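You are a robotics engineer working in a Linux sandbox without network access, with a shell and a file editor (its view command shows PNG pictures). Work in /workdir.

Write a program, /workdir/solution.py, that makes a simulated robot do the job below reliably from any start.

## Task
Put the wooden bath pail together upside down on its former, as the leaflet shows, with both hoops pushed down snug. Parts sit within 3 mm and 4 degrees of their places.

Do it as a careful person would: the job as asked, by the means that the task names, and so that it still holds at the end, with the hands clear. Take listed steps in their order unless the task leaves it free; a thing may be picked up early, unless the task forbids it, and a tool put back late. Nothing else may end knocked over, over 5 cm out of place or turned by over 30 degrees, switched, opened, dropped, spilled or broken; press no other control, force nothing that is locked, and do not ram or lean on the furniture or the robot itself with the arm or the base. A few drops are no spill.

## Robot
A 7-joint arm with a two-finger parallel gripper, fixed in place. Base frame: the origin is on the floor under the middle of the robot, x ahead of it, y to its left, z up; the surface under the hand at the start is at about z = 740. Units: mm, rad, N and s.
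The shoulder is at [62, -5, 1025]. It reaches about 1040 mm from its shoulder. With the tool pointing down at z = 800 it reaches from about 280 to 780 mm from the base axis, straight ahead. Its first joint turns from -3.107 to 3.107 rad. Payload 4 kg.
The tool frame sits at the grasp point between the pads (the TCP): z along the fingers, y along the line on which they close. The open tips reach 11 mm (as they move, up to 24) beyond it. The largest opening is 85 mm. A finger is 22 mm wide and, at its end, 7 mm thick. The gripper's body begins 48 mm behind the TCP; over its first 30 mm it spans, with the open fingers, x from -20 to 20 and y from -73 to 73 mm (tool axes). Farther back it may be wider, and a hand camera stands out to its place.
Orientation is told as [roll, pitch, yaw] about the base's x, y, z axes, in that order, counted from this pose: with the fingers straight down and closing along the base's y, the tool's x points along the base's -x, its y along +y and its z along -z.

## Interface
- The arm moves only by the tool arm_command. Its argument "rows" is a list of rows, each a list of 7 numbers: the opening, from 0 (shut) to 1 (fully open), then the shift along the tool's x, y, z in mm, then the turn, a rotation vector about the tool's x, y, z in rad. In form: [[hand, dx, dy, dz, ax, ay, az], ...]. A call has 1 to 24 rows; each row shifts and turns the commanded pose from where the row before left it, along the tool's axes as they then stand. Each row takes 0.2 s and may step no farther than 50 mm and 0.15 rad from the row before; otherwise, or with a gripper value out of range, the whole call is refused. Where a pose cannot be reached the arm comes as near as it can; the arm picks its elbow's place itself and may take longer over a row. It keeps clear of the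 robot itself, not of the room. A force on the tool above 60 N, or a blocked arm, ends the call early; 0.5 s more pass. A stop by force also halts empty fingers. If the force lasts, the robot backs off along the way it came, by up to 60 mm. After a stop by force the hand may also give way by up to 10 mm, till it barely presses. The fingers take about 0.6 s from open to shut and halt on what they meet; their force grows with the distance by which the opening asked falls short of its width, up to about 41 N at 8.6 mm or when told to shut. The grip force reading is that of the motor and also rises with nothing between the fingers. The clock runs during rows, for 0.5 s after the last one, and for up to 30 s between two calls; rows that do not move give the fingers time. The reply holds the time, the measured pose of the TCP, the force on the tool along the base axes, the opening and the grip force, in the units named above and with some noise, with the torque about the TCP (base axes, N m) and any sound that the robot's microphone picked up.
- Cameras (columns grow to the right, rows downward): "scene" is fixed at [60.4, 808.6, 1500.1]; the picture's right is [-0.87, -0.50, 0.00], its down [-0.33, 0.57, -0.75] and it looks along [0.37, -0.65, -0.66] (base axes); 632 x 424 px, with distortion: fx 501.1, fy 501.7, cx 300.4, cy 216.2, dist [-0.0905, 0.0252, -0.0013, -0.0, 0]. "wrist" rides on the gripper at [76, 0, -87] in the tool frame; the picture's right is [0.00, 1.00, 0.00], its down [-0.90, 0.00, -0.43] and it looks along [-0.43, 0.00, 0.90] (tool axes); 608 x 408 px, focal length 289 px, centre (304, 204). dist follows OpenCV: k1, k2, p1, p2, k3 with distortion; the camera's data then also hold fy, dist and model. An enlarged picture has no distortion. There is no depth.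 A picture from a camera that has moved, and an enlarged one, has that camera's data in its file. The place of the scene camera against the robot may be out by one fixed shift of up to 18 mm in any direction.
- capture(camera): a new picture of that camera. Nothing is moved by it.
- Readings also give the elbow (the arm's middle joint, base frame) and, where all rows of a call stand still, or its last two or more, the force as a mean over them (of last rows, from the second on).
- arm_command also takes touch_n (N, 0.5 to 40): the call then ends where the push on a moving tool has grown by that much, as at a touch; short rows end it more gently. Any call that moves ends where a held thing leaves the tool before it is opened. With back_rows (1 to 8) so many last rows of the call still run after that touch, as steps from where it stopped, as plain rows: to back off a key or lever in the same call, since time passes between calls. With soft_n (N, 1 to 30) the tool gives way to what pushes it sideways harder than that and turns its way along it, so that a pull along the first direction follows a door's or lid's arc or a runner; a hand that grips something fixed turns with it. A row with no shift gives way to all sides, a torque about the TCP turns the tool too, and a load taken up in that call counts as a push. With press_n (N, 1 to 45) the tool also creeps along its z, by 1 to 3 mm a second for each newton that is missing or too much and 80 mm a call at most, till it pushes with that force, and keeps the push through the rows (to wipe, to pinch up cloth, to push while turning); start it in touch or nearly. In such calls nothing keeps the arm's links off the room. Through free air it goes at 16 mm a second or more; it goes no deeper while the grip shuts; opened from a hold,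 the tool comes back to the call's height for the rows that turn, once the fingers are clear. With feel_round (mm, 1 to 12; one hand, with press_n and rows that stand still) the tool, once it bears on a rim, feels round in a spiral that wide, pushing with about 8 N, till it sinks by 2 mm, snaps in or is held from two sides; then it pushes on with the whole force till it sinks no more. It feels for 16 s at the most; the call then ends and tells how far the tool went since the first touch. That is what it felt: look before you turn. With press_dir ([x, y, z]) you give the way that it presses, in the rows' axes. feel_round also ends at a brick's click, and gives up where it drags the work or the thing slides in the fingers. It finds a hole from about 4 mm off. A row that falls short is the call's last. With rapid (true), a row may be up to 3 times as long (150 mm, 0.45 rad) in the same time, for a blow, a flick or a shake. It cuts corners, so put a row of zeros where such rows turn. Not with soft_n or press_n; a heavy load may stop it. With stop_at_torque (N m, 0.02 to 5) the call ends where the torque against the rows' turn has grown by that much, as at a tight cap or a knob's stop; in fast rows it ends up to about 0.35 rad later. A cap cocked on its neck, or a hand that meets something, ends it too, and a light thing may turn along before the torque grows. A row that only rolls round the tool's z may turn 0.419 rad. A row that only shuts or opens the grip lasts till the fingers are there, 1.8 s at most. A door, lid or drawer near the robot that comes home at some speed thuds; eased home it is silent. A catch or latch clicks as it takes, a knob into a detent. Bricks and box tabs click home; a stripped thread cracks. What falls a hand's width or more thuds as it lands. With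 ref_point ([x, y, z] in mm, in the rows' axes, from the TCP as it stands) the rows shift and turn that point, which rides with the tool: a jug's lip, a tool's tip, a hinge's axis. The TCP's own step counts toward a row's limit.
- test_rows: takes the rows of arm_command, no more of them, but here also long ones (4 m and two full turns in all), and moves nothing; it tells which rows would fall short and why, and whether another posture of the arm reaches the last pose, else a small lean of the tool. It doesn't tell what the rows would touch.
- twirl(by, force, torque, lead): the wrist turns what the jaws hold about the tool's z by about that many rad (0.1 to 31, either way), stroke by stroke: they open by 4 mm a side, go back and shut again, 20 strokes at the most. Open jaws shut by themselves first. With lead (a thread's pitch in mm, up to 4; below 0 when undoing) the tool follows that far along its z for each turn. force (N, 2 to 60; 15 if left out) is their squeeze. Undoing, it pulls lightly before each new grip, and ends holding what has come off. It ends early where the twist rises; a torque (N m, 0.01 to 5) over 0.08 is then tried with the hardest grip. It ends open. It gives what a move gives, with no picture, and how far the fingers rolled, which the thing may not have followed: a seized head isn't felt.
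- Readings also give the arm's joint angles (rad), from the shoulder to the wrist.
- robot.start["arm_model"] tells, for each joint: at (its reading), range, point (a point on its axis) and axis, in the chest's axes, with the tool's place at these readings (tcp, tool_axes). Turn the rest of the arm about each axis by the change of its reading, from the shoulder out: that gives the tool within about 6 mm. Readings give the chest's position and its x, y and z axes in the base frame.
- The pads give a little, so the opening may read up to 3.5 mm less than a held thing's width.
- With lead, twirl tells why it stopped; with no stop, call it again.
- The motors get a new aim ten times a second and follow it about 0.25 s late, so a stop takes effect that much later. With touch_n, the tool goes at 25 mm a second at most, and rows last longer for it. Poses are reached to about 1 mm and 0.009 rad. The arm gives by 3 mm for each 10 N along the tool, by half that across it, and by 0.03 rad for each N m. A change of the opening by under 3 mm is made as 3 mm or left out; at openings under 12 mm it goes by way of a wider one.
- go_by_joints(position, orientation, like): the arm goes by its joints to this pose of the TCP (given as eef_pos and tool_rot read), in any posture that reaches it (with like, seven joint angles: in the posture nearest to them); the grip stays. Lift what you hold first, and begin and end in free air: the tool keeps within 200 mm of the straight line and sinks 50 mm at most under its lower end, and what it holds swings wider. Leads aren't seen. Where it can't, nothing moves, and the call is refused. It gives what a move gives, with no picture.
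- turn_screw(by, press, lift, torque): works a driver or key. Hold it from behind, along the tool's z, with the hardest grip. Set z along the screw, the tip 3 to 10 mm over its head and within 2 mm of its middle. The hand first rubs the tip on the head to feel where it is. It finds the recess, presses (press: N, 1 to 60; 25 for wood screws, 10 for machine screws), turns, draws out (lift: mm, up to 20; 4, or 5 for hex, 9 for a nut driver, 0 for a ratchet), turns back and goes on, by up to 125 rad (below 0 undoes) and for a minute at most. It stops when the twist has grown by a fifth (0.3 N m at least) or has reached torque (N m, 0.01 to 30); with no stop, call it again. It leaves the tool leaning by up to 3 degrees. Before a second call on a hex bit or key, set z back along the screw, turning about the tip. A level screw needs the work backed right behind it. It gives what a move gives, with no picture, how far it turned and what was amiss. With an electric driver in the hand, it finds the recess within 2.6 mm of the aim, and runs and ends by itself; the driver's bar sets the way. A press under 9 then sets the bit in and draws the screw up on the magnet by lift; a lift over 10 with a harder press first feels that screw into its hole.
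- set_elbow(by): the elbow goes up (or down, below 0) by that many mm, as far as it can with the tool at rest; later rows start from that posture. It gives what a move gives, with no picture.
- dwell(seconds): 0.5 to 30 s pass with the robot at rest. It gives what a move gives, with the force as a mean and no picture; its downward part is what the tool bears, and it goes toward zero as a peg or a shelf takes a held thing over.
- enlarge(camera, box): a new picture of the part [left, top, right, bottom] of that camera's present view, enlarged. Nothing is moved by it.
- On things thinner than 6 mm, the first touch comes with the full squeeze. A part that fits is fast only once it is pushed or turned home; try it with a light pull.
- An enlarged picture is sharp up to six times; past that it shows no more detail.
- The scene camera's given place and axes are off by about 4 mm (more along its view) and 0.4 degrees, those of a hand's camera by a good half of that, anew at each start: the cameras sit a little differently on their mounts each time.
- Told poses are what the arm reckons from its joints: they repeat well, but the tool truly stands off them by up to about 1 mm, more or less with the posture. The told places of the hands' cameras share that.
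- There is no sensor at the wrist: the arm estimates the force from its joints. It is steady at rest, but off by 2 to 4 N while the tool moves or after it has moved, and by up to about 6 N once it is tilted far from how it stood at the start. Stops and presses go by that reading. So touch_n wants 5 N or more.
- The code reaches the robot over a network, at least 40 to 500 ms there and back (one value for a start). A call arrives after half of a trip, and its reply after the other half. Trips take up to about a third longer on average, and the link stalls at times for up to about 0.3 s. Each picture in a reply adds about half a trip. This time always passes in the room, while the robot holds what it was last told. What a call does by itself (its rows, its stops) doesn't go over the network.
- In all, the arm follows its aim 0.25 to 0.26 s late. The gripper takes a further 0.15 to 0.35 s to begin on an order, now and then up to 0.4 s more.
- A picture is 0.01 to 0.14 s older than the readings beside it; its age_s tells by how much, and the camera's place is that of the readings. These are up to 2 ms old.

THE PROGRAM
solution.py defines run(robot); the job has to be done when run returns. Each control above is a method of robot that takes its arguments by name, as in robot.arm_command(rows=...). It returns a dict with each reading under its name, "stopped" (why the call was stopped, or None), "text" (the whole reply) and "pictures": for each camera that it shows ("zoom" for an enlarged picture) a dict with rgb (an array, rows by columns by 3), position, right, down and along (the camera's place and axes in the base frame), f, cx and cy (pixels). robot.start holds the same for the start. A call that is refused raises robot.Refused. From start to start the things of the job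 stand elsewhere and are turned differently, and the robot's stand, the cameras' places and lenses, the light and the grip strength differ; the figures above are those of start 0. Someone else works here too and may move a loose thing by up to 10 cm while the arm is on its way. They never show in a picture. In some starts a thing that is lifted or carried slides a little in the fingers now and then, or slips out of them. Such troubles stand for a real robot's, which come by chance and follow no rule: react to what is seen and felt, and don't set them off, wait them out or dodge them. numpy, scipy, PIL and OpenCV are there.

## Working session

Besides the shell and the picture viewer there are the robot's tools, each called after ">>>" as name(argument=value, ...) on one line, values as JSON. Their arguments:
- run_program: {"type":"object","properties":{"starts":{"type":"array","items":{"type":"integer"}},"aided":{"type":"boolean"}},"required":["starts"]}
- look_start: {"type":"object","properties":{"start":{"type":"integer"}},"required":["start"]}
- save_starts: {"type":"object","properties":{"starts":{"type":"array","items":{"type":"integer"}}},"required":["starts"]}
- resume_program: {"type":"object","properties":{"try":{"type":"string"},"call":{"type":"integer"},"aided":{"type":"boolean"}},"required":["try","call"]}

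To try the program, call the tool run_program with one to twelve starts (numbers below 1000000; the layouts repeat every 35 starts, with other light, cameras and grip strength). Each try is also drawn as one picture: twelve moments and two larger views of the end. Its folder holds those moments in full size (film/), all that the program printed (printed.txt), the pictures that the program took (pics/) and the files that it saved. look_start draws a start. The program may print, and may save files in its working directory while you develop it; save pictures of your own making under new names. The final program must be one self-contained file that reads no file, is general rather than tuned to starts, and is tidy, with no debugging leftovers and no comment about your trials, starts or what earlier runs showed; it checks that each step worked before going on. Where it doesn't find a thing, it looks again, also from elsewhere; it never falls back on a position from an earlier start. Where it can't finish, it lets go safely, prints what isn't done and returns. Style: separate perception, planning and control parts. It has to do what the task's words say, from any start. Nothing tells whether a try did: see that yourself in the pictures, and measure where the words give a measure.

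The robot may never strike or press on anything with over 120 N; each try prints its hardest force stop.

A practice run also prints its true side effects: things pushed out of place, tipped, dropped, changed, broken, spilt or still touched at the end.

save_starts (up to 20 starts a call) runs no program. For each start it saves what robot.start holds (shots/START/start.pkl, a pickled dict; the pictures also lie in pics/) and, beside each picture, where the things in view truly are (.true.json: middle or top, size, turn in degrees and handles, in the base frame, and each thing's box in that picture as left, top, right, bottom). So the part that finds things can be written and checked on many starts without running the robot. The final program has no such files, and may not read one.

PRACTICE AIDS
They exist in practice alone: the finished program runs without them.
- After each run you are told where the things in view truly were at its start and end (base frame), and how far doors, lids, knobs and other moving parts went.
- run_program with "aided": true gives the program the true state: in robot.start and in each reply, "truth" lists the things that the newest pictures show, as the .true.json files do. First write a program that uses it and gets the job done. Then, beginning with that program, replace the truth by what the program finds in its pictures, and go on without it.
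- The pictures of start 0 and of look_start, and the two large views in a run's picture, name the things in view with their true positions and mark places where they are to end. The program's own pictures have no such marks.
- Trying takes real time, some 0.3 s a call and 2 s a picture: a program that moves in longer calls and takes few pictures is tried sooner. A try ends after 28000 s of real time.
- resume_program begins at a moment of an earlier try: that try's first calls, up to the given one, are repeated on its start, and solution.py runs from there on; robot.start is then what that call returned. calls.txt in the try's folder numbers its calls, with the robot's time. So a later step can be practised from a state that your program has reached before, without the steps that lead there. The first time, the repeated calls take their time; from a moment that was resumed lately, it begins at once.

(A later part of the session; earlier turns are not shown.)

```bash
cd /workdir && cat src/a_base.py src/b_kit.py src/c_see.py
```

```text
"""Puts the wooden bath pail together upside down on its former.

The order is the leaflet's: the bottom goes on the former, ten staves go round it one beside
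the other, then the thin hoop and the broad hoop are laid over them and pushed down.
Staves that lie about are first stood up in the rack. Units are mm, rad, N and s.
"""
from dataclasses import dataclass
from functools import cached_property, lru_cache
from itertools import combinations, islice, product

import cv2
import numpy as np
from scipy.ndimage import gaussian_filter1d
from scipy.spatial.transform import Rotation

# =============================================================================================
# Geometry
# =============================================================================================

X, Y, Z = np.eye(3)
deg = np.radians


def unit(v):
    v = np.asarray(v, float)
    return v / np.maximum(np.linalg.norm(v, axis=-1, keepdims=True), 1e-12)


def rot(vector):
    return Rotation.from_rotvec(vector).as_matrix()


def rotvec(matrix):
    return Rotation.from_matrix(matrix).as_rotvec()


def heading(angle):
    """Level unit vectors at these angles from the base's x."""
    angle = np.asarray(angle, float)
    return np.stack([np.cos(angle), np.sin(angle), np.zeros_like(angle)], -1)


def bearing(v):
    return np.arctan2(v[..., 1], v[..., 0])


def wrap(angle):
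    return (angle + np.pi) % (2 * np.pi) - np.pi


def angle_between(a, b):
    return np.arccos(np.clip(np.sum(unit(a) * unit(b), -1), -1, 1))


class Pose:
    """A rigid placement: origin p and axes R (columns)."""

    def __init__(self, p=(0, 0, 0), R=None):
        self.p = np.array(p, float)
        self.R = np.eye(3) if R is None else np.array(R, float)

    @staticmethod
    def from_axes(p, y, z):
        """The pose with this z axis, and its y axis as near to y as can be."""
        z = unit(z)
        x = unit(np.cross(y, z))
        return Pose(p, np.column_stack([x, np.cross(z, x), z]))

    def __matmul__(self, other):
        return Pose(self.R @ other.p + self.p, self.R @ other.R)

    def inv(self):
        return Pose(-self.R.T @ self.p, self.R.T)

    def apply(self, points):
        return np.asarray(points, float) @ self.R.T + self.p

    def local(self, points):
        return (np.asarray(points, float) - self.p) @ self.R

    def shifted(self, v):
        return Pose(self.p + v, self.R)

    def turned(self, vector, about=None):
        about = self.p if about is None else np.asarray(about, float)
        turn = rot(vector)
        return Pose(about + turn @ (self.p - about), turn @ self.R)

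    def towards(self, other, share):
        turn = rotvec(other.R @ self.R.T)
        return Pose(self.p + share * (other.p - self.p), rot(share * turn) @ self.R)

    def gap(self, other):
        """Distance and angle to the other pose."""
        return np.linalg.norm(other.p - self.p), np.linalg.norm(rotvec(other.R @ self.R.T))

    x = property(lambda self: self.R[:, 0])
    y = property(lambda self: self.R[:, 1])
    z = property(lambda self: self.R[:, 2])


def signed_distance(*gaps):
    """The distance from a body, given how far outside it a point lies in directions at right angles."""
    gaps = np.stack(gaps)
    return np.sqrt((np.maximum(gaps, 0) ** 2).sum(0)) + np.minimum(gaps.max(0), 0)


class Solid:
    """A body into which place() maps the unit cube; faces lists the (axis, side) that bound it."""

    def sample(self, fixed, step, ends):
        """Cube coordinates about a step apart, with those of the fixed (axis, side) pairs held."""
        ticks = []
        for length in self.lengths:
            count = int(np.ceil(length / step))
            ticks.append(np.linspace(0, 1, count + 1) if ends else (np.arange(max(count, 4)) + 0.5) / max(count, 4))
        for axis, side in fixed:
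            ticks[axis] = [float(side)]
        return np.stack(np.meshgrid(*ticks), -1).reshape(-1, 3)

    def skin(self, step):
        return np.vstack([self.place(self.sample([face], step, True)) for face in self.faces])

    def edges(self, step):
        """For points on the edges: the place, the tangent and the normals of the two faces."""
        found = []
        for one, other in combinations(self.faces, 2):
            if one[0] != other[0]:
                cube = self.sample([one, other], step, False)
                points = self.place(cube)
                ways = [unit(self.place(cube + 1e-4 * e) - points) for e in np.eye(3)]
                normals = [(2 * side - 1) * unit(np.cross(ways[axis - 2], ways[axis - 1]))
                           for axis, side in (one, other)]
                found.append(np.stack([points, ways[3 - one[0] - other[0]], *normals], 1))
        return np.vstack(found)

    @cached_property
    def bounds(self):
        points = self.skin(max(self.lengths) / 40)
        return points.min(0), points.max(0)

    def crossed(self, starts, ways):
        """Which of these rays go through the body."""
        walls = (np.array(self.bounds)[:, None] - starts) / np.where(np.abs(ways) < 1e-9, 1e-9, ways)
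        enter, leave = np.maximum(walls.min(0).max(1), 1.5), walls.max(0).min(1)
        hit = leave > enter
        if hit.any():
            along = np.linspace(enter[hit], leave[hit], 22)[1:-1, :, None]
            hit[hit] = (self.distance(starts[hit] + along * ways[hit]) < -0.1).any(0)
        return hit


class Box(Solid):
    faces = list(product(range(3), (0, 1)))

    def __init__(self, x, y, z):
        self.low, self.high = np.sort(np.array([x, y, z], float)).T
        self.lengths = self.high - self.low

    def place(self, cube):
        return self.low + cube * self.lengths

    def distance(self, points):
        return signed_distance(*np.moveaxis(np.maximum(self.low - points, points - self.high), -1, 0))


class Round(Solid):
    """A cone, a conical ring or a sector of one; radii are given at its lower and upper end."""

    def __init__(self, z, outer, inner=(0, 0), half_angle=np.pi, axis_x=0.0):
        self.z, self.outer, self.inner = z, outer, inner
        self.half_angle, self.axis = half_angle, axis_x * X
        self.lengths = outer[0] - inner[0], 2 * half_angle * outer[0], z[1] - z[0]
        self.faces = [(0, 1), (2, 0), (2, 1)]
        if any(inner):
            self.faces.append((0, 0))
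        if half_angle < np.pi:
            self.faces += [(1, 0), (1, 1)]

    def radii(self, share):
        return [low + share * (high - low) for low, high in (self.inner, self.outer)]

    def place(self, cube):
        across, around, up = cube.T
        inner, outer = self.radii(up)
        radius, z = inner + across * (outer - inner), self.z[0] + up * self.lengths[2]
        return self.axis + radius[:, None] * heading((2 * around - 1) * self.half_angle) + z[:, None] * Z

    def distance(self, points):
        x, y, z = np.moveaxis(points - self.axis, -1, 0)
        inner, outer = self.radii(np.clip((z - self.z[0]) / self.lengths[2], 0, 1))
        radius = np.hypot(x, y)
        gaps = [np.maximum(inner - radius, radius - outer) if any(self.inner) else radius - outer,
                np.maximum(self.z[0] - z, z - self.z[1])]
        if self.half_angle < np.pi:
            gaps.append(np.abs(y) * np.cos(self.half_angle) - x * np.sin(self.half_angle))
        return signed_distance(*gaps)


class Shape:
    """The solids that make up a kind of thing. Edges lower than foot are not looked for."""

    def __init__(self, name, solids, step=5.0, foot=-np.inf):
        self.name, self.solids, self.step, self.foot = name, solids, step, foot

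    @cached_property
    def edges(self):
        edges = np.vstack([solid.edges(self.step) for solid in self.solids])
        return edges[edges[:, 0, 2] > self.foot]

    @cached_property
    def skin(self):
        return np.vstack([solid.skin(self.step) for solid in self.solids])

    @cached_property
    def core(self):
        return np.vstack([solid.place(solid.sample([(0, 0.5)], self.step, False)) for solid in self.solids])

    @cached_property
    def bounds(self):
        corners = np.vstack([solid.bounds for solid in self.solids])
        return corners.min(0), corners.max(0)


@dataclass(eq=False)
class Thing:
    """A shape at a place; support is the share of its edges that the pictures bore out."""
    shape: Shape
    pose: Pose
    support: float = 0.0

    def at(self, pose):
        return Thing(self.shape, pose, self.support)

    def distance(self, points, limit=25.0):
        """Signed distances of the points, cut off at the limit."""
        local = self.pose.local(points)
        result = np.full(local.shape[:-1], limit)
        low, high = self.shape.bounds
        near = ((local > low - limit) & (local < high + limit)).all(-1)
        if near.any():
            result[near] = np.min([solid.distance(local[near]) for solid in self.shape.solids], 0)
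        return np.minimum(result, limit)

    def hides(self, points, eye):
        starts = self.pose.local(points)
        ways = unit(self.pose.local(eye) - starts)
        return np.any([solid.crossed(starts, ways) for solid in self.shape.solids], 0)


# =============================================================================================
# The kit of parts and the robot's hand
# =============================================================================================

TABLE_Z = 740.0
BOARD = 6.0                     # thickness of the boards that the parts lie on
SLOPE = np.tan(deg(5))          # of the former, the staves and the hoops
STAVES = 10

# The former's origin is in the middle of it, level with the floor of the groove for the staves.
FORMER_TOP, FORMER_FOOT = 80.0, 18.0
FORMER = Shape("former", [Round((0, FORMER_TOP), (80.35, 73.35)),
                          Round((-FORMER_FOOT, 5), (104.9, 104.9), (92.6, 92.6)),
                          Round((-FORMER_FOOT, 0), (93, 93))], step=7, foot=2)
BOTTOM_RADIUS = 73.2
BOTTOM = Shape("bottom", [Round((0, 10), (BOTTOM_RADIUS, 72.3))], step=6)
PEDESTAL_RADIUS, PEDESTAL_HEIGHT = 42.5, 40.0
PEDESTAL = Shape("pedestal", [Round((-PEDESTAL_HEIGHT, 0), (PEDESTAL_RADIUS, PEDESTAL_RADIUS))])

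# A stave's x points out of the pail and its z to the narrow end; the pail's axis is at -STAVE_RADIUS.
STAVE_RADIUS = 79.3
STAVE_WALL = Round((-50, 50), (89.9, 81.15), (80.9, 72.15), deg(17.8), -STAVE_RADIUS)
STAVE = Shape("stave", [STAVE_WALL], step=4.6)
ALONG_STAVE, OUT_OF_STAVE = unit([-SLOPE, 0, 1]), unit([1, 0, SLOPE])

# A hoop's origin is level with its lower edge. HOOP_SEATS holds that edge's height on the former.
THIN_HOOP = Shape("thin hoop", [Round((0, 12), (91.0, 88.7), (87.35, 86.3))], step=6, foot=5)
BROAD_HOOP = Shape("broad hoop", [Round((0, 20), (87.0, 84.0), (83.35, 81.6))], step=6, foot=5)
HOOP_SEATS = {THIN_HOOP: 22.7, BROAD_HOOP: 66.6}

# The rack's origin is in the middle of its board's upper face. Staves lean on the tall rails.
TALL_RAILS, RAIL_WIDTH, RAIL_HEIGHT = (-128.0, -68.0), 8.0, 30.0
RACK = Shape("rack", [Box((-160, 160), (-165, 165), (-BOARD, 0))]
             + [Box((-157.5, 157.5), (y + off - RAIL_WIDTH / 2, y + off + RAIL_WIDTH / 2), (0, height))
                for y in TALL_RAILS for off, height in ((0, RAIL_HEIGHT), (-24.7, 12))], step=14, foot=-1)

RACK_PLACES = [Pose((x, y - 8.8, 50), rot(-np.pi / 2 * Z)) for y in TALL_RAILS for x in 63.0 * np.arange(-2, 3)]
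TRAY = Shape("hoop board", [Box((-135, 135), (-165, 165), (-BOARD, 0))], step=14, foot=-1)

# The room behind the former, where the leaflet stands, is kept out of. Its origin is the former's.
BACKGROUND = Shape("background", [Box((225 + 22 * k, 700), (-330, 330), (-18, 25 + 50 * k)) for k in range(6)], step=50)

TOOL_DOWN = np.diag([-1.0, 1.0, -1.0])
MAX_OPENING = 85.0
PAD_HALF_WIDTH = 11.0


def tip_reach(width):
    """How far the fingertips stand beyond the TCP at this opening."""
    return np.sqrt(57.5 ** 2 - (width / 2 - 5.5) ** 2) - 33.0


@lru_cache(maxsize=None)
def fingers(opening):
    """Pads, finger bones and linkage in the tool's frame."""
    gap, tip = opening / 2, tip_reach(opening)
    parts = [(PAD_HALF_WIDTH, 0, 7, 37.5, 0), (7.5, 7, 14, 40, 6), (19.5, 0, 20, 50, 37), (19.5, 4, 32, 66, 44)]
    boxes = [Box((-x, x), (side * (gap + inner), side * (gap + outer)), (tip - back, tip - front))
             for side in (-1, 1) for x, inner, outer, back, front in parts]
    span = 64 + 6 * opening / MAX_OPENING
    return Shape("fingers", boxes + [Box((-20, 20), (-span, span), (-95, tip - 86)),
                                     Box((-20, 20), (-42, 42), (-95, -50))])


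@lru_cache(maxsize=None)
def hand_points(opening):
    """Points all over the fingers, the gripper, its camera and the wrist, in the tool's frame."""
    body = [Round((-135, -85), (40, 40)), Round((-360, -135), (47, 47)), Box((-53, -30), (-17, 17), (-121, -84)),
            Box((64, 98), (-15, 15), (-135, -84)), Box((35, 80), (-45, 45), (-170, -135))]
    return np.vstack([solid.skin(4 if solid.high[2] > 0 else 12) for solid in fingers(opening).solids]
                     + [solid.skin(18) for solid in body])


# =============================================================================================
# Perception: pictures
# =============================================================================================

class Camera:
    """The wrist camera: where it is told to sit on the tool, and by how much it truly sits otherwise."""

    def __init__(self, picture, tool):
        self.told = tool.inv() @ self.told_pose(picture)
        self.error = Pose()
        self.focal, self.centre = picture["f"], np.array([picture["cx"], picture["cy"]])
        self.size = np.array(picture["rgb"].shape[1::-1])

    @staticmethod
    def told_pose(picture):
        return Pose.from_axes(picture["position"], picture["down"], picture["along"])

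    def box_around(self, points, tool):
        """The part of the picture to enlarge so as to see these points."""
        local = (tool @ self.told @ self.error).local(points)
        pixels = local[:, :2] / np.maximum(local[:, 2:], 20) * self.focal + self.centre
        low, high = np.clip([pixels.min(0) - 8, pixels.max(0) + 8], 0, self.size)
        half = self.size / 2 * np.clip(((high - low) / self.size).max(), 0.2, 1)
        middle = np.clip((low + high) / 2, half, self.size - half)
        return [int(round(edge)) for edge in (*(middle - half), *(middle + half))]


class View:
    """One picture of the wrist camera, with the place from which it was taken."""

    def __init__(self, picture, camera, opening):
        self.camera, self.told = camera, Camera.told_pose(picture)
        self.focal, self.centre = picture["f"], np.array([picture["cx"], picture["cy"]]) - 0.5
        self.colour = picture["rgb"].astype(np.float32)
        self.size = np.array(self.colour.shape[1::-1])
        self.tool = self.told @ camera.told.inv()
        self.fingers = Thing(fingers(round(opening)), self.tool)

    pose = property(lambda self: self.told @ self.camera.error)

    def project(self, points):
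        local = self.pose.local(points)
        return local[..., :2] / np.maximum(local[..., 2:], 1) * self.focal + self.centre

    def frames(self, points, border=4):
        pixels = self.project(points)
        return ((pixels > border) & (pixels < self.size - 1 - border)).all(-1)

    @staticmethod
    def read(image, pixels):
        return cv2.remap(image, pixels.astype(np.float32), None, cv2.INTER_LINEAR, borderMode=cv2.BORDER_REPLICATE)

    def open_part(self, things):
        """1 for the pixels that look past the fingers and these things."""
        mask = np.ones(self.colour.shape[:2], np.float32)
        bodies = [self.tool.apply(list(product(*zip(box.low - 1.5, box.high + 1.5)))) for box in self.fingers.shape.solids]
        for points in bodies + [thing.pose.apply(thing.shape.skin) for thing in things]:
            cv2.fillConvexPoly(mask, cv2.convexHull(np.clip(self.project(points), -1e4, 1e4).astype(np.int32)), 0)
        mask[[0, -1]] = mask[:, [0, -1]] = 0
        return mask

    def likeness(self, material):
        """How much each pixel looks like pale wood, dark wood or copper, from 0 to 1."""
        red, green, _ = np.moveaxis(cv2.GaussianBlur(self.colour, (0, 0), 0.8) + 3, 2, 0)
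        warmth = np.log(red / green)
        if material == "pale":
            likeness = np.interp(warmth, (-0.08, -0.02, 0.16, 0.26), (0, 1, 1, 0)) * np.interp(green, (125, 180), (0, 1))
        else:
            likeness = np.interp(warmth, (0.45, 0.85) if material == "copper" else (0.08, 0.22), (0, 1))
        return likeness.astype(np.float32)

    def visible_edges(self, thing, others):
        """Which of the thing's edge points can be seen, and are not run together with another edge."""
        edges = thing.shape.edges
        points = thing.pose.apply(edges[:, 0])
        sight = unit(thing.pose.local(self.pose.p) - edges[:, 0])
        facing = np.sort(np.einsum("nij,nj->ni", edges[:, 2:], sight), 1)
        seen = self.frames(points) & (facing[:, 1] > 0.1) & (np.abs(np.sum(edges[:, 1] * sight, 1)) < 0.97)
        seen &= (facing[:, 0] < 0.03) | (facing[:, 0] > 0.12)
        for other in (self.fingers, thing, *others):
            if seen.any():
                seen[seen] = ~other.hides(points[seen], self.pose.p)
        return seen

    def find_edges(self, points, tangents, reach):
        """Looks across each edge point for the edge in the picture, up to about reach mm away.

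        Returns how far it lies, in mm; the direction in space along which that is measured;
        how clear the edge is, from 0 to 1; and the pixels per mm."""
        pose = self.pose
        local = pose.local(points)
        pixels, scale = self.project(points), self.focal / local[:, 2]
        along = unit(self.project(points + 0.1 * tangents) - pixels)
        across = along[:, ::-1] * [1, -1]
        width = np.clip(reach * scale, 1.2, 40)[:, None]
        count = int(2 * (1.6 * width.max() + 3))
        steps = np.arange(-count, count + 1) * 0.5
        line = pixels[:, None] + across[:, None] * steps[:, None]
        profile = sum(self.read(self.colour, line + k * along[:, None]) for k in (-1.6, 0, 1.6)) / 3
        slope = 2 * np.sqrt((gaussian_filter1d(profile, 1.7, 1, order=1) ** 2).mean(2))
        before, peak, after = slope[:, :-2], slope[:, 1:-1], slope[:, 2:]
        clearness = np.where((peak >= before) & (peak > after), peak ** 2 / (peak ** 2 + 7.0 ** 2), 0)
        merit = clearness * peak ** 0.3 * np.exp(-0.5 * (steps[1:-1] / width) ** 2)
        best = np.arange(len(points)), merit.argmax(1)
        bend = np.minimum(before[best] - 2 * peak[best] + after[best], -1e-6)
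        offset = steps[1:-1][best[1]] + 0.25 * np.clip((before[best] - after[best]) / bend, -2, 2)
        way = np.column_stack([across, -np.sum(across * local[:, :2], 1) / local[:, 2]]) @ pose.R.T
        return offset / scale, way, clearness[best], scale


# =============================================================================================
# Perception: fitting known shapes to the edges in pictures
# =============================================================================================

FREE = (30, 30, 30, 0.5, 0.5, 0.5)          # how far a guess may be off: mm along and rad about three axes
FREE_ROUND = (30, 30, 30, 0.3, 0.3, 1e-5)
LEVEL_ROUND = (30, 30, 10, 1e-5, 1e-5, 1e-5)
ON_TOP = (30, 30, 0.05, 1e-5, 1e-5, 0.5)
ON_TOP_ROUND = (30, 30, 0.05, 1e-5, 1e-5, 1e-5)
FAR, NEAR = (7, 5, 3.5, 2.5, 1.5, 1, 0.7), (2.5, 1.5, 1, 0.7)       # mm within which edges are sought, turn by turn


def fit(guess, views, slack=FREE, reaches=FAR, others=(), axes=np.eye(3), calibrate=False):
    """The thing moved to where its edges meet those in the views. slack is counted along the axes
    (columns); others may hide parts of it. With calibrate, the camera's error is fitted as well."""
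    thing, camera = guess.at(guess.pose), views[0].camera
    edges = guess.shape.edges
    frame = np.kron(np.eye(2), axes)
    stiffness = np.zeros((12, 12))
    stiffness[:6, :6] = frame / np.square(slack) @ frame.T
    stiffness[6:, 6:] = np.diag(1 / np.square([4, 4, 4, 0.01, 0.01, 0.01]) if calibrate else np.full(6, 1e14))
    for turn, reach in enumerate(reaches):
        if turn in (0, len(reaches) // 2):
            seen = [view.visible_edges(thing, others) for view in views]
        rows = []
        for view, shown in zip(views, seen):
            if shown.any():
                points = thing.pose.apply(edges[shown, 0])
                offset, way, clearness, scale = view.find_edges(points, edges[shown, 1] @ thing.pose.R.T, reach)
                eye = view.pose
                rows.append(np.column_stack([way, np.cross(points - thing.pose.p, way), -way @ eye.R,
                                             -np.cross(points - eye.p, way) @ eye.R, offset, clearness, scale]))
        if sum(map(len, rows)) < 12:
            return Thing(guess.shape, guess.pose, 0.0)
        rows = np.vstack(rows)
        J, (offset, clearness, scale) = rows[:, :12], rows[:, 12:].T
        moved = np.r_[thing.pose.p - guess.pose.p, rotvec(thing.pose.R @ guess.pose.R.T),
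                      calibrate * camera.error.p, calibrate * rotvec(camera.error.R)]
        noise, step = np.hypot(0.3, 0.35 / scale), np.zeros(12)
        for spread in (0.8 * reach, 0.5 * reach, 0.3 * reach, 0.3 * reach):
            weight = 0.15 * clearness / noise ** 2 / (1 + ((offset - J @ step) / np.maximum(noise, spread)) ** 2) ** 1.5
            step = np.linalg.solve((J.T * weight) @ J + stiffness, (J.T * weight) @ offset - stiffness @ moved)
        thing.pose = thing.pose.turned(step[3:6]).shifted(step[:3])
        if calibrate:
            camera.error = camera.error @ Pose(step[6:9], rot(step[9:]))
    thing.support = float(np.mean(clearness * np.exp(-0.5 * ((offset - J @ step) / (1.4 * noise)) ** 2)))
    return thing


def best_of(things):
    return max(things, key=lambda thing: thing.support)


def polish(thing, views, slack=FREE, others=(), tries=6):
    """Shakes a fit out of wrong pairings of edges by fitting again from places close by."""
    chance = np.random.default_rng(0)
    for _ in range(tries):
        shift, turn = np.split(chance.normal(size=6) * np.minimum(slack, [1.6] * 3 + [0.025] * 3), 2)
        thing = best_of([thing, fit(thing.at(thing.pose.turned(turn).shifted(shift)), views, slack, NEAR, others)])
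    return thing
```

```bash
cd /workdir && cat src/d_find.py src/e_kin.py
```

```text
# =============================================================================================
# Perception: finding things
# =============================================================================================

SURE_STAVE, SURE_ROUND = 0.42, 0.45         # the support from which a fit is believed


class Search:
    """Slides outlines of things over a part of the table, where views show a material outside known things."""

    def __init__(self, views, material, middle, half, step, known=()):
        self.step, self.levels = step, {}
        self.ticks = [m + step * np.arange(-int(h / step), int(h / step) + 1)
                      for m, h in zip(middle, np.broadcast_to(half, 2))]
        masks = [view.open_part(known) for view in views]
        self.images = [(view, np.dstack([view.likeness(material) * mask, mask])) for view, mask in zip(views, masks)]

    def level(self, z, margin):
        """The material's likeness at this height, as the mean of the views."""
        z = 3 * round(z / 3)
        if (z, margin) not in self.levels:
            x, y = (t[0] + self.step * np.arange(-margin, len(t) + margin) for t in self.ticks)
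            grid = np.stack(np.meshgrid(x, y, [z], indexing="ij"), -1)[:, :, 0]
            total = sum(view.read(image, view.project(grid)) for view, image in self.images)
            self.levels[z, margin] = total[..., 0] / (total[..., 1] + 0.25)
        return self.levels[z, margin]

    def run(self, shape, poses, count, apart, inset=3.5, outset=3.5):
        """Guesses of where the shape stands in one of the poses, shifted level; the likeliest first."""
        margin = int((np.linalg.norm(np.abs(shape.bounds).max(0)) + outset) / self.step) + 1
        size = [len(t) for t in self.ticks]
        best, which = np.full(size, -1.0, np.float32), np.zeros(size, int)
        for index, pose in enumerate(poses):
            upward = shape.edges[:, 2:] @ pose.R[2] > 0.45
            outline = np.flatnonzero(upward.sum(1) == 1)
            outline = outline[::len(outline) // (30 if len(poses) > 200 else 120) + 1]
            outward = np.where(upward[outline, :1], shape.edges[outline, 3], shape.edges[outline, 2])
            score = np.zeros(size, np.float32)
            for offset, tally in ((-inset, np.add), (outset, np.subtract)):
                for x, y, z in pose.apply(shape.edges[outline, 0] + offset * outward):
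                    i, j = margin + round(x / self.step), margin + round(y / self.step)
                    tally(score, self.level(z, margin)[i:i + size[0], j:j + size[1]], out=score)
            score /= len(outline)
            which[score > best] = index
            np.maximum(best, score, out=best)
        guesses = []
        while len(guesses) < count and best.max() > 0.05:
            i, j = np.unravel_index(best.argmax(), size)
            x, y = self.ticks[0][i], self.ticks[1][j]
            guesses.append(Thing(shape, poses[which[i, j]].shifted([x, y, 0]), float(best[i, j])))
            best[np.hypot(self.ticks[0][:, None] - x, self.ticks[1] - y) < apart] = -1
        return guesses


def resting(shape, R, z):
    """The pose over the origin in which the shape, turned by R, rests at height z."""
    return Pose(Z * (z - (shape.skin @ R[2]).min()), R)


def overlap(one, other):
    """How deep the one thing would stick in the other."""
    return -other.distance(one.pose.apply(np.vstack([one.shape.skin, one.shape.core])), 1.0).min()


def fits_in(stave, others):
    """Whether the stave sticks neither in the table nor in another thing."""
    return stave.pose.apply(STAVE.skin)[:, 2].min() > TABLE_Z - 3 and all(overlap(stave, other) < 2.9 for other in others)


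def find_former(views, middle, half):
    guesses = Search(views, "dark", middle, half, 3).run(FORMER, [resting(FORMER, np.eye(3), TABLE_Z)], 4, 30, 6, 6)
    return best_of([fit(guess, views, ON_TOP_ROUND) for guess in guesses] + [Thing(FORMER, Pose())])


def find_board(shape, views, middle, half, others):
    """The rack or the hoop board."""
    poses = [resting(shape, rot(Z * yaw), TABLE_Z) for yaw in deg(np.arange(0, 180, 2.5))]
    search = Search(views, "dark", middle, half, 5, others)
    guesses = search.run(Shape("board", shape.solids[:1], step=14), poses, 4, 20, 7, 7)
    return best_of([fit(Thing(shape, guess.pose.turned(Z * quarter)), views, ON_TOP, FAR, others)
                    for guess in guesses for quarter in deg([0, 90, 180, 270])] + [Thing(shape, Pose())])


def find_round(shape, views, middle, half, heights, others=()):
    """The bottom or a hoop, lying about level with its foot near one of these heights."""
    hoop = shape in HOOP_SEATS
    search = Search(views, "copper" if hoop else "pale", middle, half, 2 if hoop else 3)
    guesses = search.run(shape, [Pose(Z * z) for z in heights], 3, 8, *((1.2, 9) if hoop else (5, 5)))
    fits = [fit(fit(guess, views, ON_TOP_ROUND, FAR, others), views, FREE_ROUND, FAR[2:], others) for guess in guesses]
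    return polish(best_of(fits), views, FREE_ROUND, others, 14 if hoop else 2) if fits else Thing(shape, Pose())


def stave_flips(stave):
    """The stave as it is, turned end for end, turned over, and both; each with the same upper outline."""
    turns = (0 * X, np.pi * OUT_OF_STAVE, np.pi * ALONG_STAVE, np.pi * Y)
    flips = [stave.pose @ Pose().turned(turn, [0.2, 0, 0]) for turn in turns]
    return [stave.at(pose) for pose in flips]


def guess_staves(views, middle, half, count, others):
    """Rough poses of staves, standing, leaning or lying, that are not among the others."""
    search = Search(views, "pale", middle, half, 2.5, [thing for thing in others if thing.shape in (STAVE, BOTTOM)])

    def poses(leans, lifts, turn=360):
        return [resting(STAVE, rot(Z * yaw) @ rot(Y * deg(lean)), TABLE_Z + BOARD + lift)
                for lean in leans for lift in lifts for yaw in deg(np.arange(0, turn, 6))]

    more = min(count, 4) + 2
    upright = (search.run(STAVE, poses([0], [0, 12]), count + 2, 20)
               + search.run(STAVE, poses([-30, -20, -10, 15, 25, 35], [0]), more, 20))
    lying = (search.run(STAVE, poses([95], [-6, 0, 6, 12], 180), more, 14)
             + search.run(STAVE, poses([48, 60, 72, 84], [0, 8]), more, 14))
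    return upright + [flip for guess in lying for flip in stave_flips(guess)]


def sift_staves(guesses, views, count, others):
    """Up to count staves that the views bear out, fitted from the guesses."""
    fits, found = [fit(guess, views, FREE, FAR, others) for guess in guesses], []
    while len(found) < count:
        around = (*found, *others)
        fits = [stave for stave in fits if fits_in(stave, around)]
        if not fits:
            break
        stave = best_of(fits)
        fits.remove(stave)
        stave = best_of([fit(flip, views, FREE, FAR[1:], around) for flip in stave_flips(stave)])
        stave = polish(stave, views, FREE, around, 3)
        if stave.support < SURE_STAVE:
            break
        if fits_in(stave, around):
            found.append(stave)
            fits = [fit(other, views, FREE, NEAR, (stave, *around)) if 15 < other.pose.gap(stave.pose)[0] < 110 else other
                    for other in fits]
    return found


def find_staves(views, middle, half, count, others, guesses=()):
    """Up to count staves; each one that is found makes the search for the rest easier."""
    found = sift_staves(guesses, views, count, others)
    while len(found) < count:
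        around, missing = (*found, *others), count - len(found)
        more = sift_staves(guess_staves(views, middle, half, missing, around), views, missing, around)
        if not more:
            break
        found += more
    return found


def find_in_hand(held, view, others):
    """The held thing as the view shows it; it may have slid or turned between the pads."""
    axes, tips = view.tool.R, view.tool.apply(17 * Z)
    firm = fit(held, [view], (0.4, 0.3, 0.4, 0.006, 0.006, 0.006), NEAR, others, axes)
    slack = (6, 0.6, 6, 0.04, 0.15, 0.04)
    slid = fit(held, [view], slack, FAR[1:], others, axes)
    if max(firm.support, slid.support) < 0.6:
        slid = best_of([slid] + [fit(held.at(held.pose.turned(view.tool.y * turn, tips).shifted(view.tool.z * out)),
                                     [view], slack, FAR[1:], others, axes)
                                 for turn in (0, -0.12, 0.12, -0.25, 0.25, -0.45, 0.45) for out in (0, 6)])
    return slid if slid.support > firm.support + 0.08 else firm


class World:
    """Where everything is believed to be."""

    def __init__(self):
        self.things = []
        self.phase = -np.pi / 2     # the bearing of the first stave's place from the former's middle

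    def all(self, *shapes):
        return [thing for thing in self.things if thing.shape in shapes]

    def one(self, shape):
        return next(iter(self.all(shape)), None)

    def but(self, *things):
        return [thing for thing in self.things if thing not in things]

    def put(self, thing, instead=None):
        """Notes the thing, in place of what was known of it."""
        self.things = self.but(instead if thing.shape is STAVE else self.one(thing.shape)) + [thing]
        return thing

    def forget(self, *things):
        self.things = self.but(*things)

    def obstacles(self, *but):
        return self.but(*but) + [Thing(BACKGROUND, former.pose) for former in self.all(FORMER)]

    def on_former(self, radius, angle, height):
        return Pose(self.one(FORMER).pose.p + radius * heading(angle) + height * Z, rot(Z * angle))

    def stave_place(self, number):
        return self.on_former(STAVE_RADIUS, self.phase + number * 2 * np.pi / STAVES, 50)

    def seated(self):
        """The staves that stand at their places on the former, by the numbers of those."""
        seated = {}
        for stave in self.all(STAVE):
            angle = bearing(stave.pose.p - self.one(FORMER).pose.p)
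            distance, turn = stave.pose.gap(self.on_former(STAVE_RADIUS + 0.8, angle, 50))
            if distance < 3.2 and turn < deg(6):
                seated[round((angle - self.phase) * STAVES / (2 * np.pi)) % STAVES] = stave
        return seated

    def off_centre(self, thing):
        return (thing.pose.p - self.one(FORMER).pose.p) * [1, 1, 0]

    def height(self, thing):
        return thing.pose.p[2] - self.one(FORMER).pose.p[2]


# =============================================================================================
# Planning: the arm
# =============================================================================================

class Kinematics:
    """The arm's chain from the robot's own model; all methods take many postures at once."""

    def __init__(self, start):
        model = start["arm_model"]
        chest = Pose(start["chest position"], np.array(start["chest axes"]).T)
        self.at = np.array(model["at"])
        self.low, self.high = np.array(model["range"]).T
        self.points = chest.apply(model["point"])
        self.axes = unit(np.array(model["axis"]) @ chest.R.T)
        self.tool = chest @ Pose(model["tcp"], rot(rotvec(np.array(model["tool_axes"]).T)))
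        self.cross = np.array([np.cross(np.eye(3), a) for a in self.axes])
        tip, turn, points, _ = self.forward(np.zeros((1, 7)))
        self.upright = turn[0]
        self.shoulder = np.array([*points[0, 0, :2], points[0, 1, 2]])
        self.upper_arm, self.forearm = np.diff(points[0, [1, 3, 5], 2])
        self.hand = tip[0, 2] - points[0, 5, 2]

    def forward(self, q):
        """Tool positions and axes, and each joint's point and axis."""
        turn = np.tile(np.eye(3), (len(q), 1, 1))
        shift = np.zeros((len(q), 3))
        points, axes = np.empty((2, len(q), 7, 3))
        for j in range(7):
            points[:, j] = turn @ self.points[j] + shift
            axes[:, j] = turn @ self.axes[j]
            a = (q[:, j] - self.at[j])[:, None, None]
            K = self.cross[j]
            turn = turn @ (np.eye(3) + np.sin(a) * K + (1 - np.cos(a)) * (K @ K))
            shift = points[:, j] - turn @ self.points[j]
        return turn @ self.tool.p + shift, turn @ self.tool.R, points, axes

    def drawn_in(self, tool):
        """The pose, shifted level towards the robot as far as the arm's length asks."""
        wrist = tool.p - self.hand * tool.z - self.shoulder
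        most = np.sqrt(max((0.99 * (self.upper_arm + self.forearm)) ** 2 - wrist[2] ** 2, 0))
        return tool.shifted(unit(wrist * [1, 1, 0]) * min(most - np.hypot(*wrist[:2]), 0))

    def raised(self, tool, body, floor):
        """The pose, raised till the body is above the floor."""
        lift = floor - tool.apply(body)[:, 2].min()
        return self.drawn_in(tool.shifted(Z * lift)) if lift > 0 else tool

    def seeds(self, p, R):
        """Elbow-up postures close to the poses, with the wrist's first joint near its middle."""
        wrist = p - self.hand * R[:, :, 2] - self.shoulder
        a, b = self.upper_arm, self.forearm
        reach = np.clip(np.linalg.norm(wrist, axis=1), abs(a - b) + 1, a + b - 1)
        q = np.zeros((len(p), 7))
        q[:, 0] = bearing(wrist)
        q[:, 3] = np.arccos((reach ** 2 - a ** 2 - b ** 2) / (2 * a * b))
        q[:, 1] = (np.arctan2(np.hypot(wrist[:, 0], wrist[:, 1]), wrist[:, 2])
                   - np.arctan2(b * np.sin(q[:, 3]), a + b * np.cos(q[:, 3])))
        arm = Rotation.from_euler("ZY", np.column_stack([q[:, 0], q[:, 1] + q[:, 3]])).as_matrix()
        M = arm.transpose(0, 2, 1) @ R @ self.upright.T
        sign = np.where(M[:, 0, 2] < -1.5 * np.abs(M[:, 1, 2]), -1.0, 1.0)
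        q[:, 4] = -np.arctan2(sign * M[:, 1, 2], sign * M[:, 0, 2])
        q[:, 5] = sign * np.arccos(np.clip(M[:, 2, 2], -1, 1))
        q[:, 6] = -np.arctan2(sign * M[:, 2, 1], -sign * M[:, 2, 0])
        return q

    def solve(self, p, R, q, rounds=8):
        """Postures near q that reach the poses, and whether they do so with room to spare."""
        room = np.array([0.2, 0.15, 0.2, 0.16, 0.2, 0.06, 0.15])
        ease = np.array([1, 1, 0.4, 1, 1, 1, 1])[:, None]
        q = np.clip(q, self.low + room, self.high - room)
        for _ in range(rounds):
            tip, turn, points, axes = self.forward(q)
            error = np.hstack([(p - tip) / 300, rotvec(R @ turn.transpose(0, 2, 1))])
            J = np.concatenate([np.cross(axes, tip[:, None] - points) / 300, axes], 2)
            normal = J.transpose(0, 2, 1) @ (ease * J) + 3e-4 * np.eye(6)
            step = (ease * J @ np.linalg.solve(normal, error[:, :, None]))[:, :, 0]
            step /= np.maximum(1, np.abs(step).max(1, keepdims=True) / 0.4)
            q = np.clip(q + step, self.low + room, self.high - room)
        return q, np.linalg.norm(error, axis=1) < 0.003

    def follow(self, paths):
        """Postures along each of many equally long lists of poses, and which lists can be followed."""
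        good = np.ones(len(paths), bool)
        track = []
        for poses in zip(*paths):
            p, R = np.array([a.p for a in poses]), np.array([a.R for a in poses])
            q, reached = self.solve(p, R, track[-1] if track else self.seeds(p, R))
            good &= reached
            track.append(q)
        return np.stack(track, 1), good

    def swing(self, start, end, joints, end_joints, body, floor):
        """Poses from start to end as the joints turn evenly, raised to keep the body above the floor."""
        share = np.linspace(0, 1, 41)
        p, R, _, _ = self.forward(joints + share[:, None] * (end_joints - joints))
        first, last = (Pose(p[k], R[k]).inv() @ pose for k, pose in ((0, start), (-1, end)))
        poses = [Pose(*model) @ first.towards(last, s) for *model, s in zip(p, R, share)]
        lowest = np.array([pose.apply(body)[:, 2].min() for pose in poses])
        level = np.minimum(floor, np.minimum(lowest[0] + 1000 * share, lowest[-1] + 1000 * (1 - share)))
        return [self.raised(pose, body, height) for pose, height in zip(poses, level - 1e-6)]


def turning_time(joints, others):
    """About how long the arm takes from one posture to the others."""
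    return (np.abs(others - joints) * [2.6, 2.6, 1.5, 2.2, 1.4, 1.8, 1.4]).max(-1)
```

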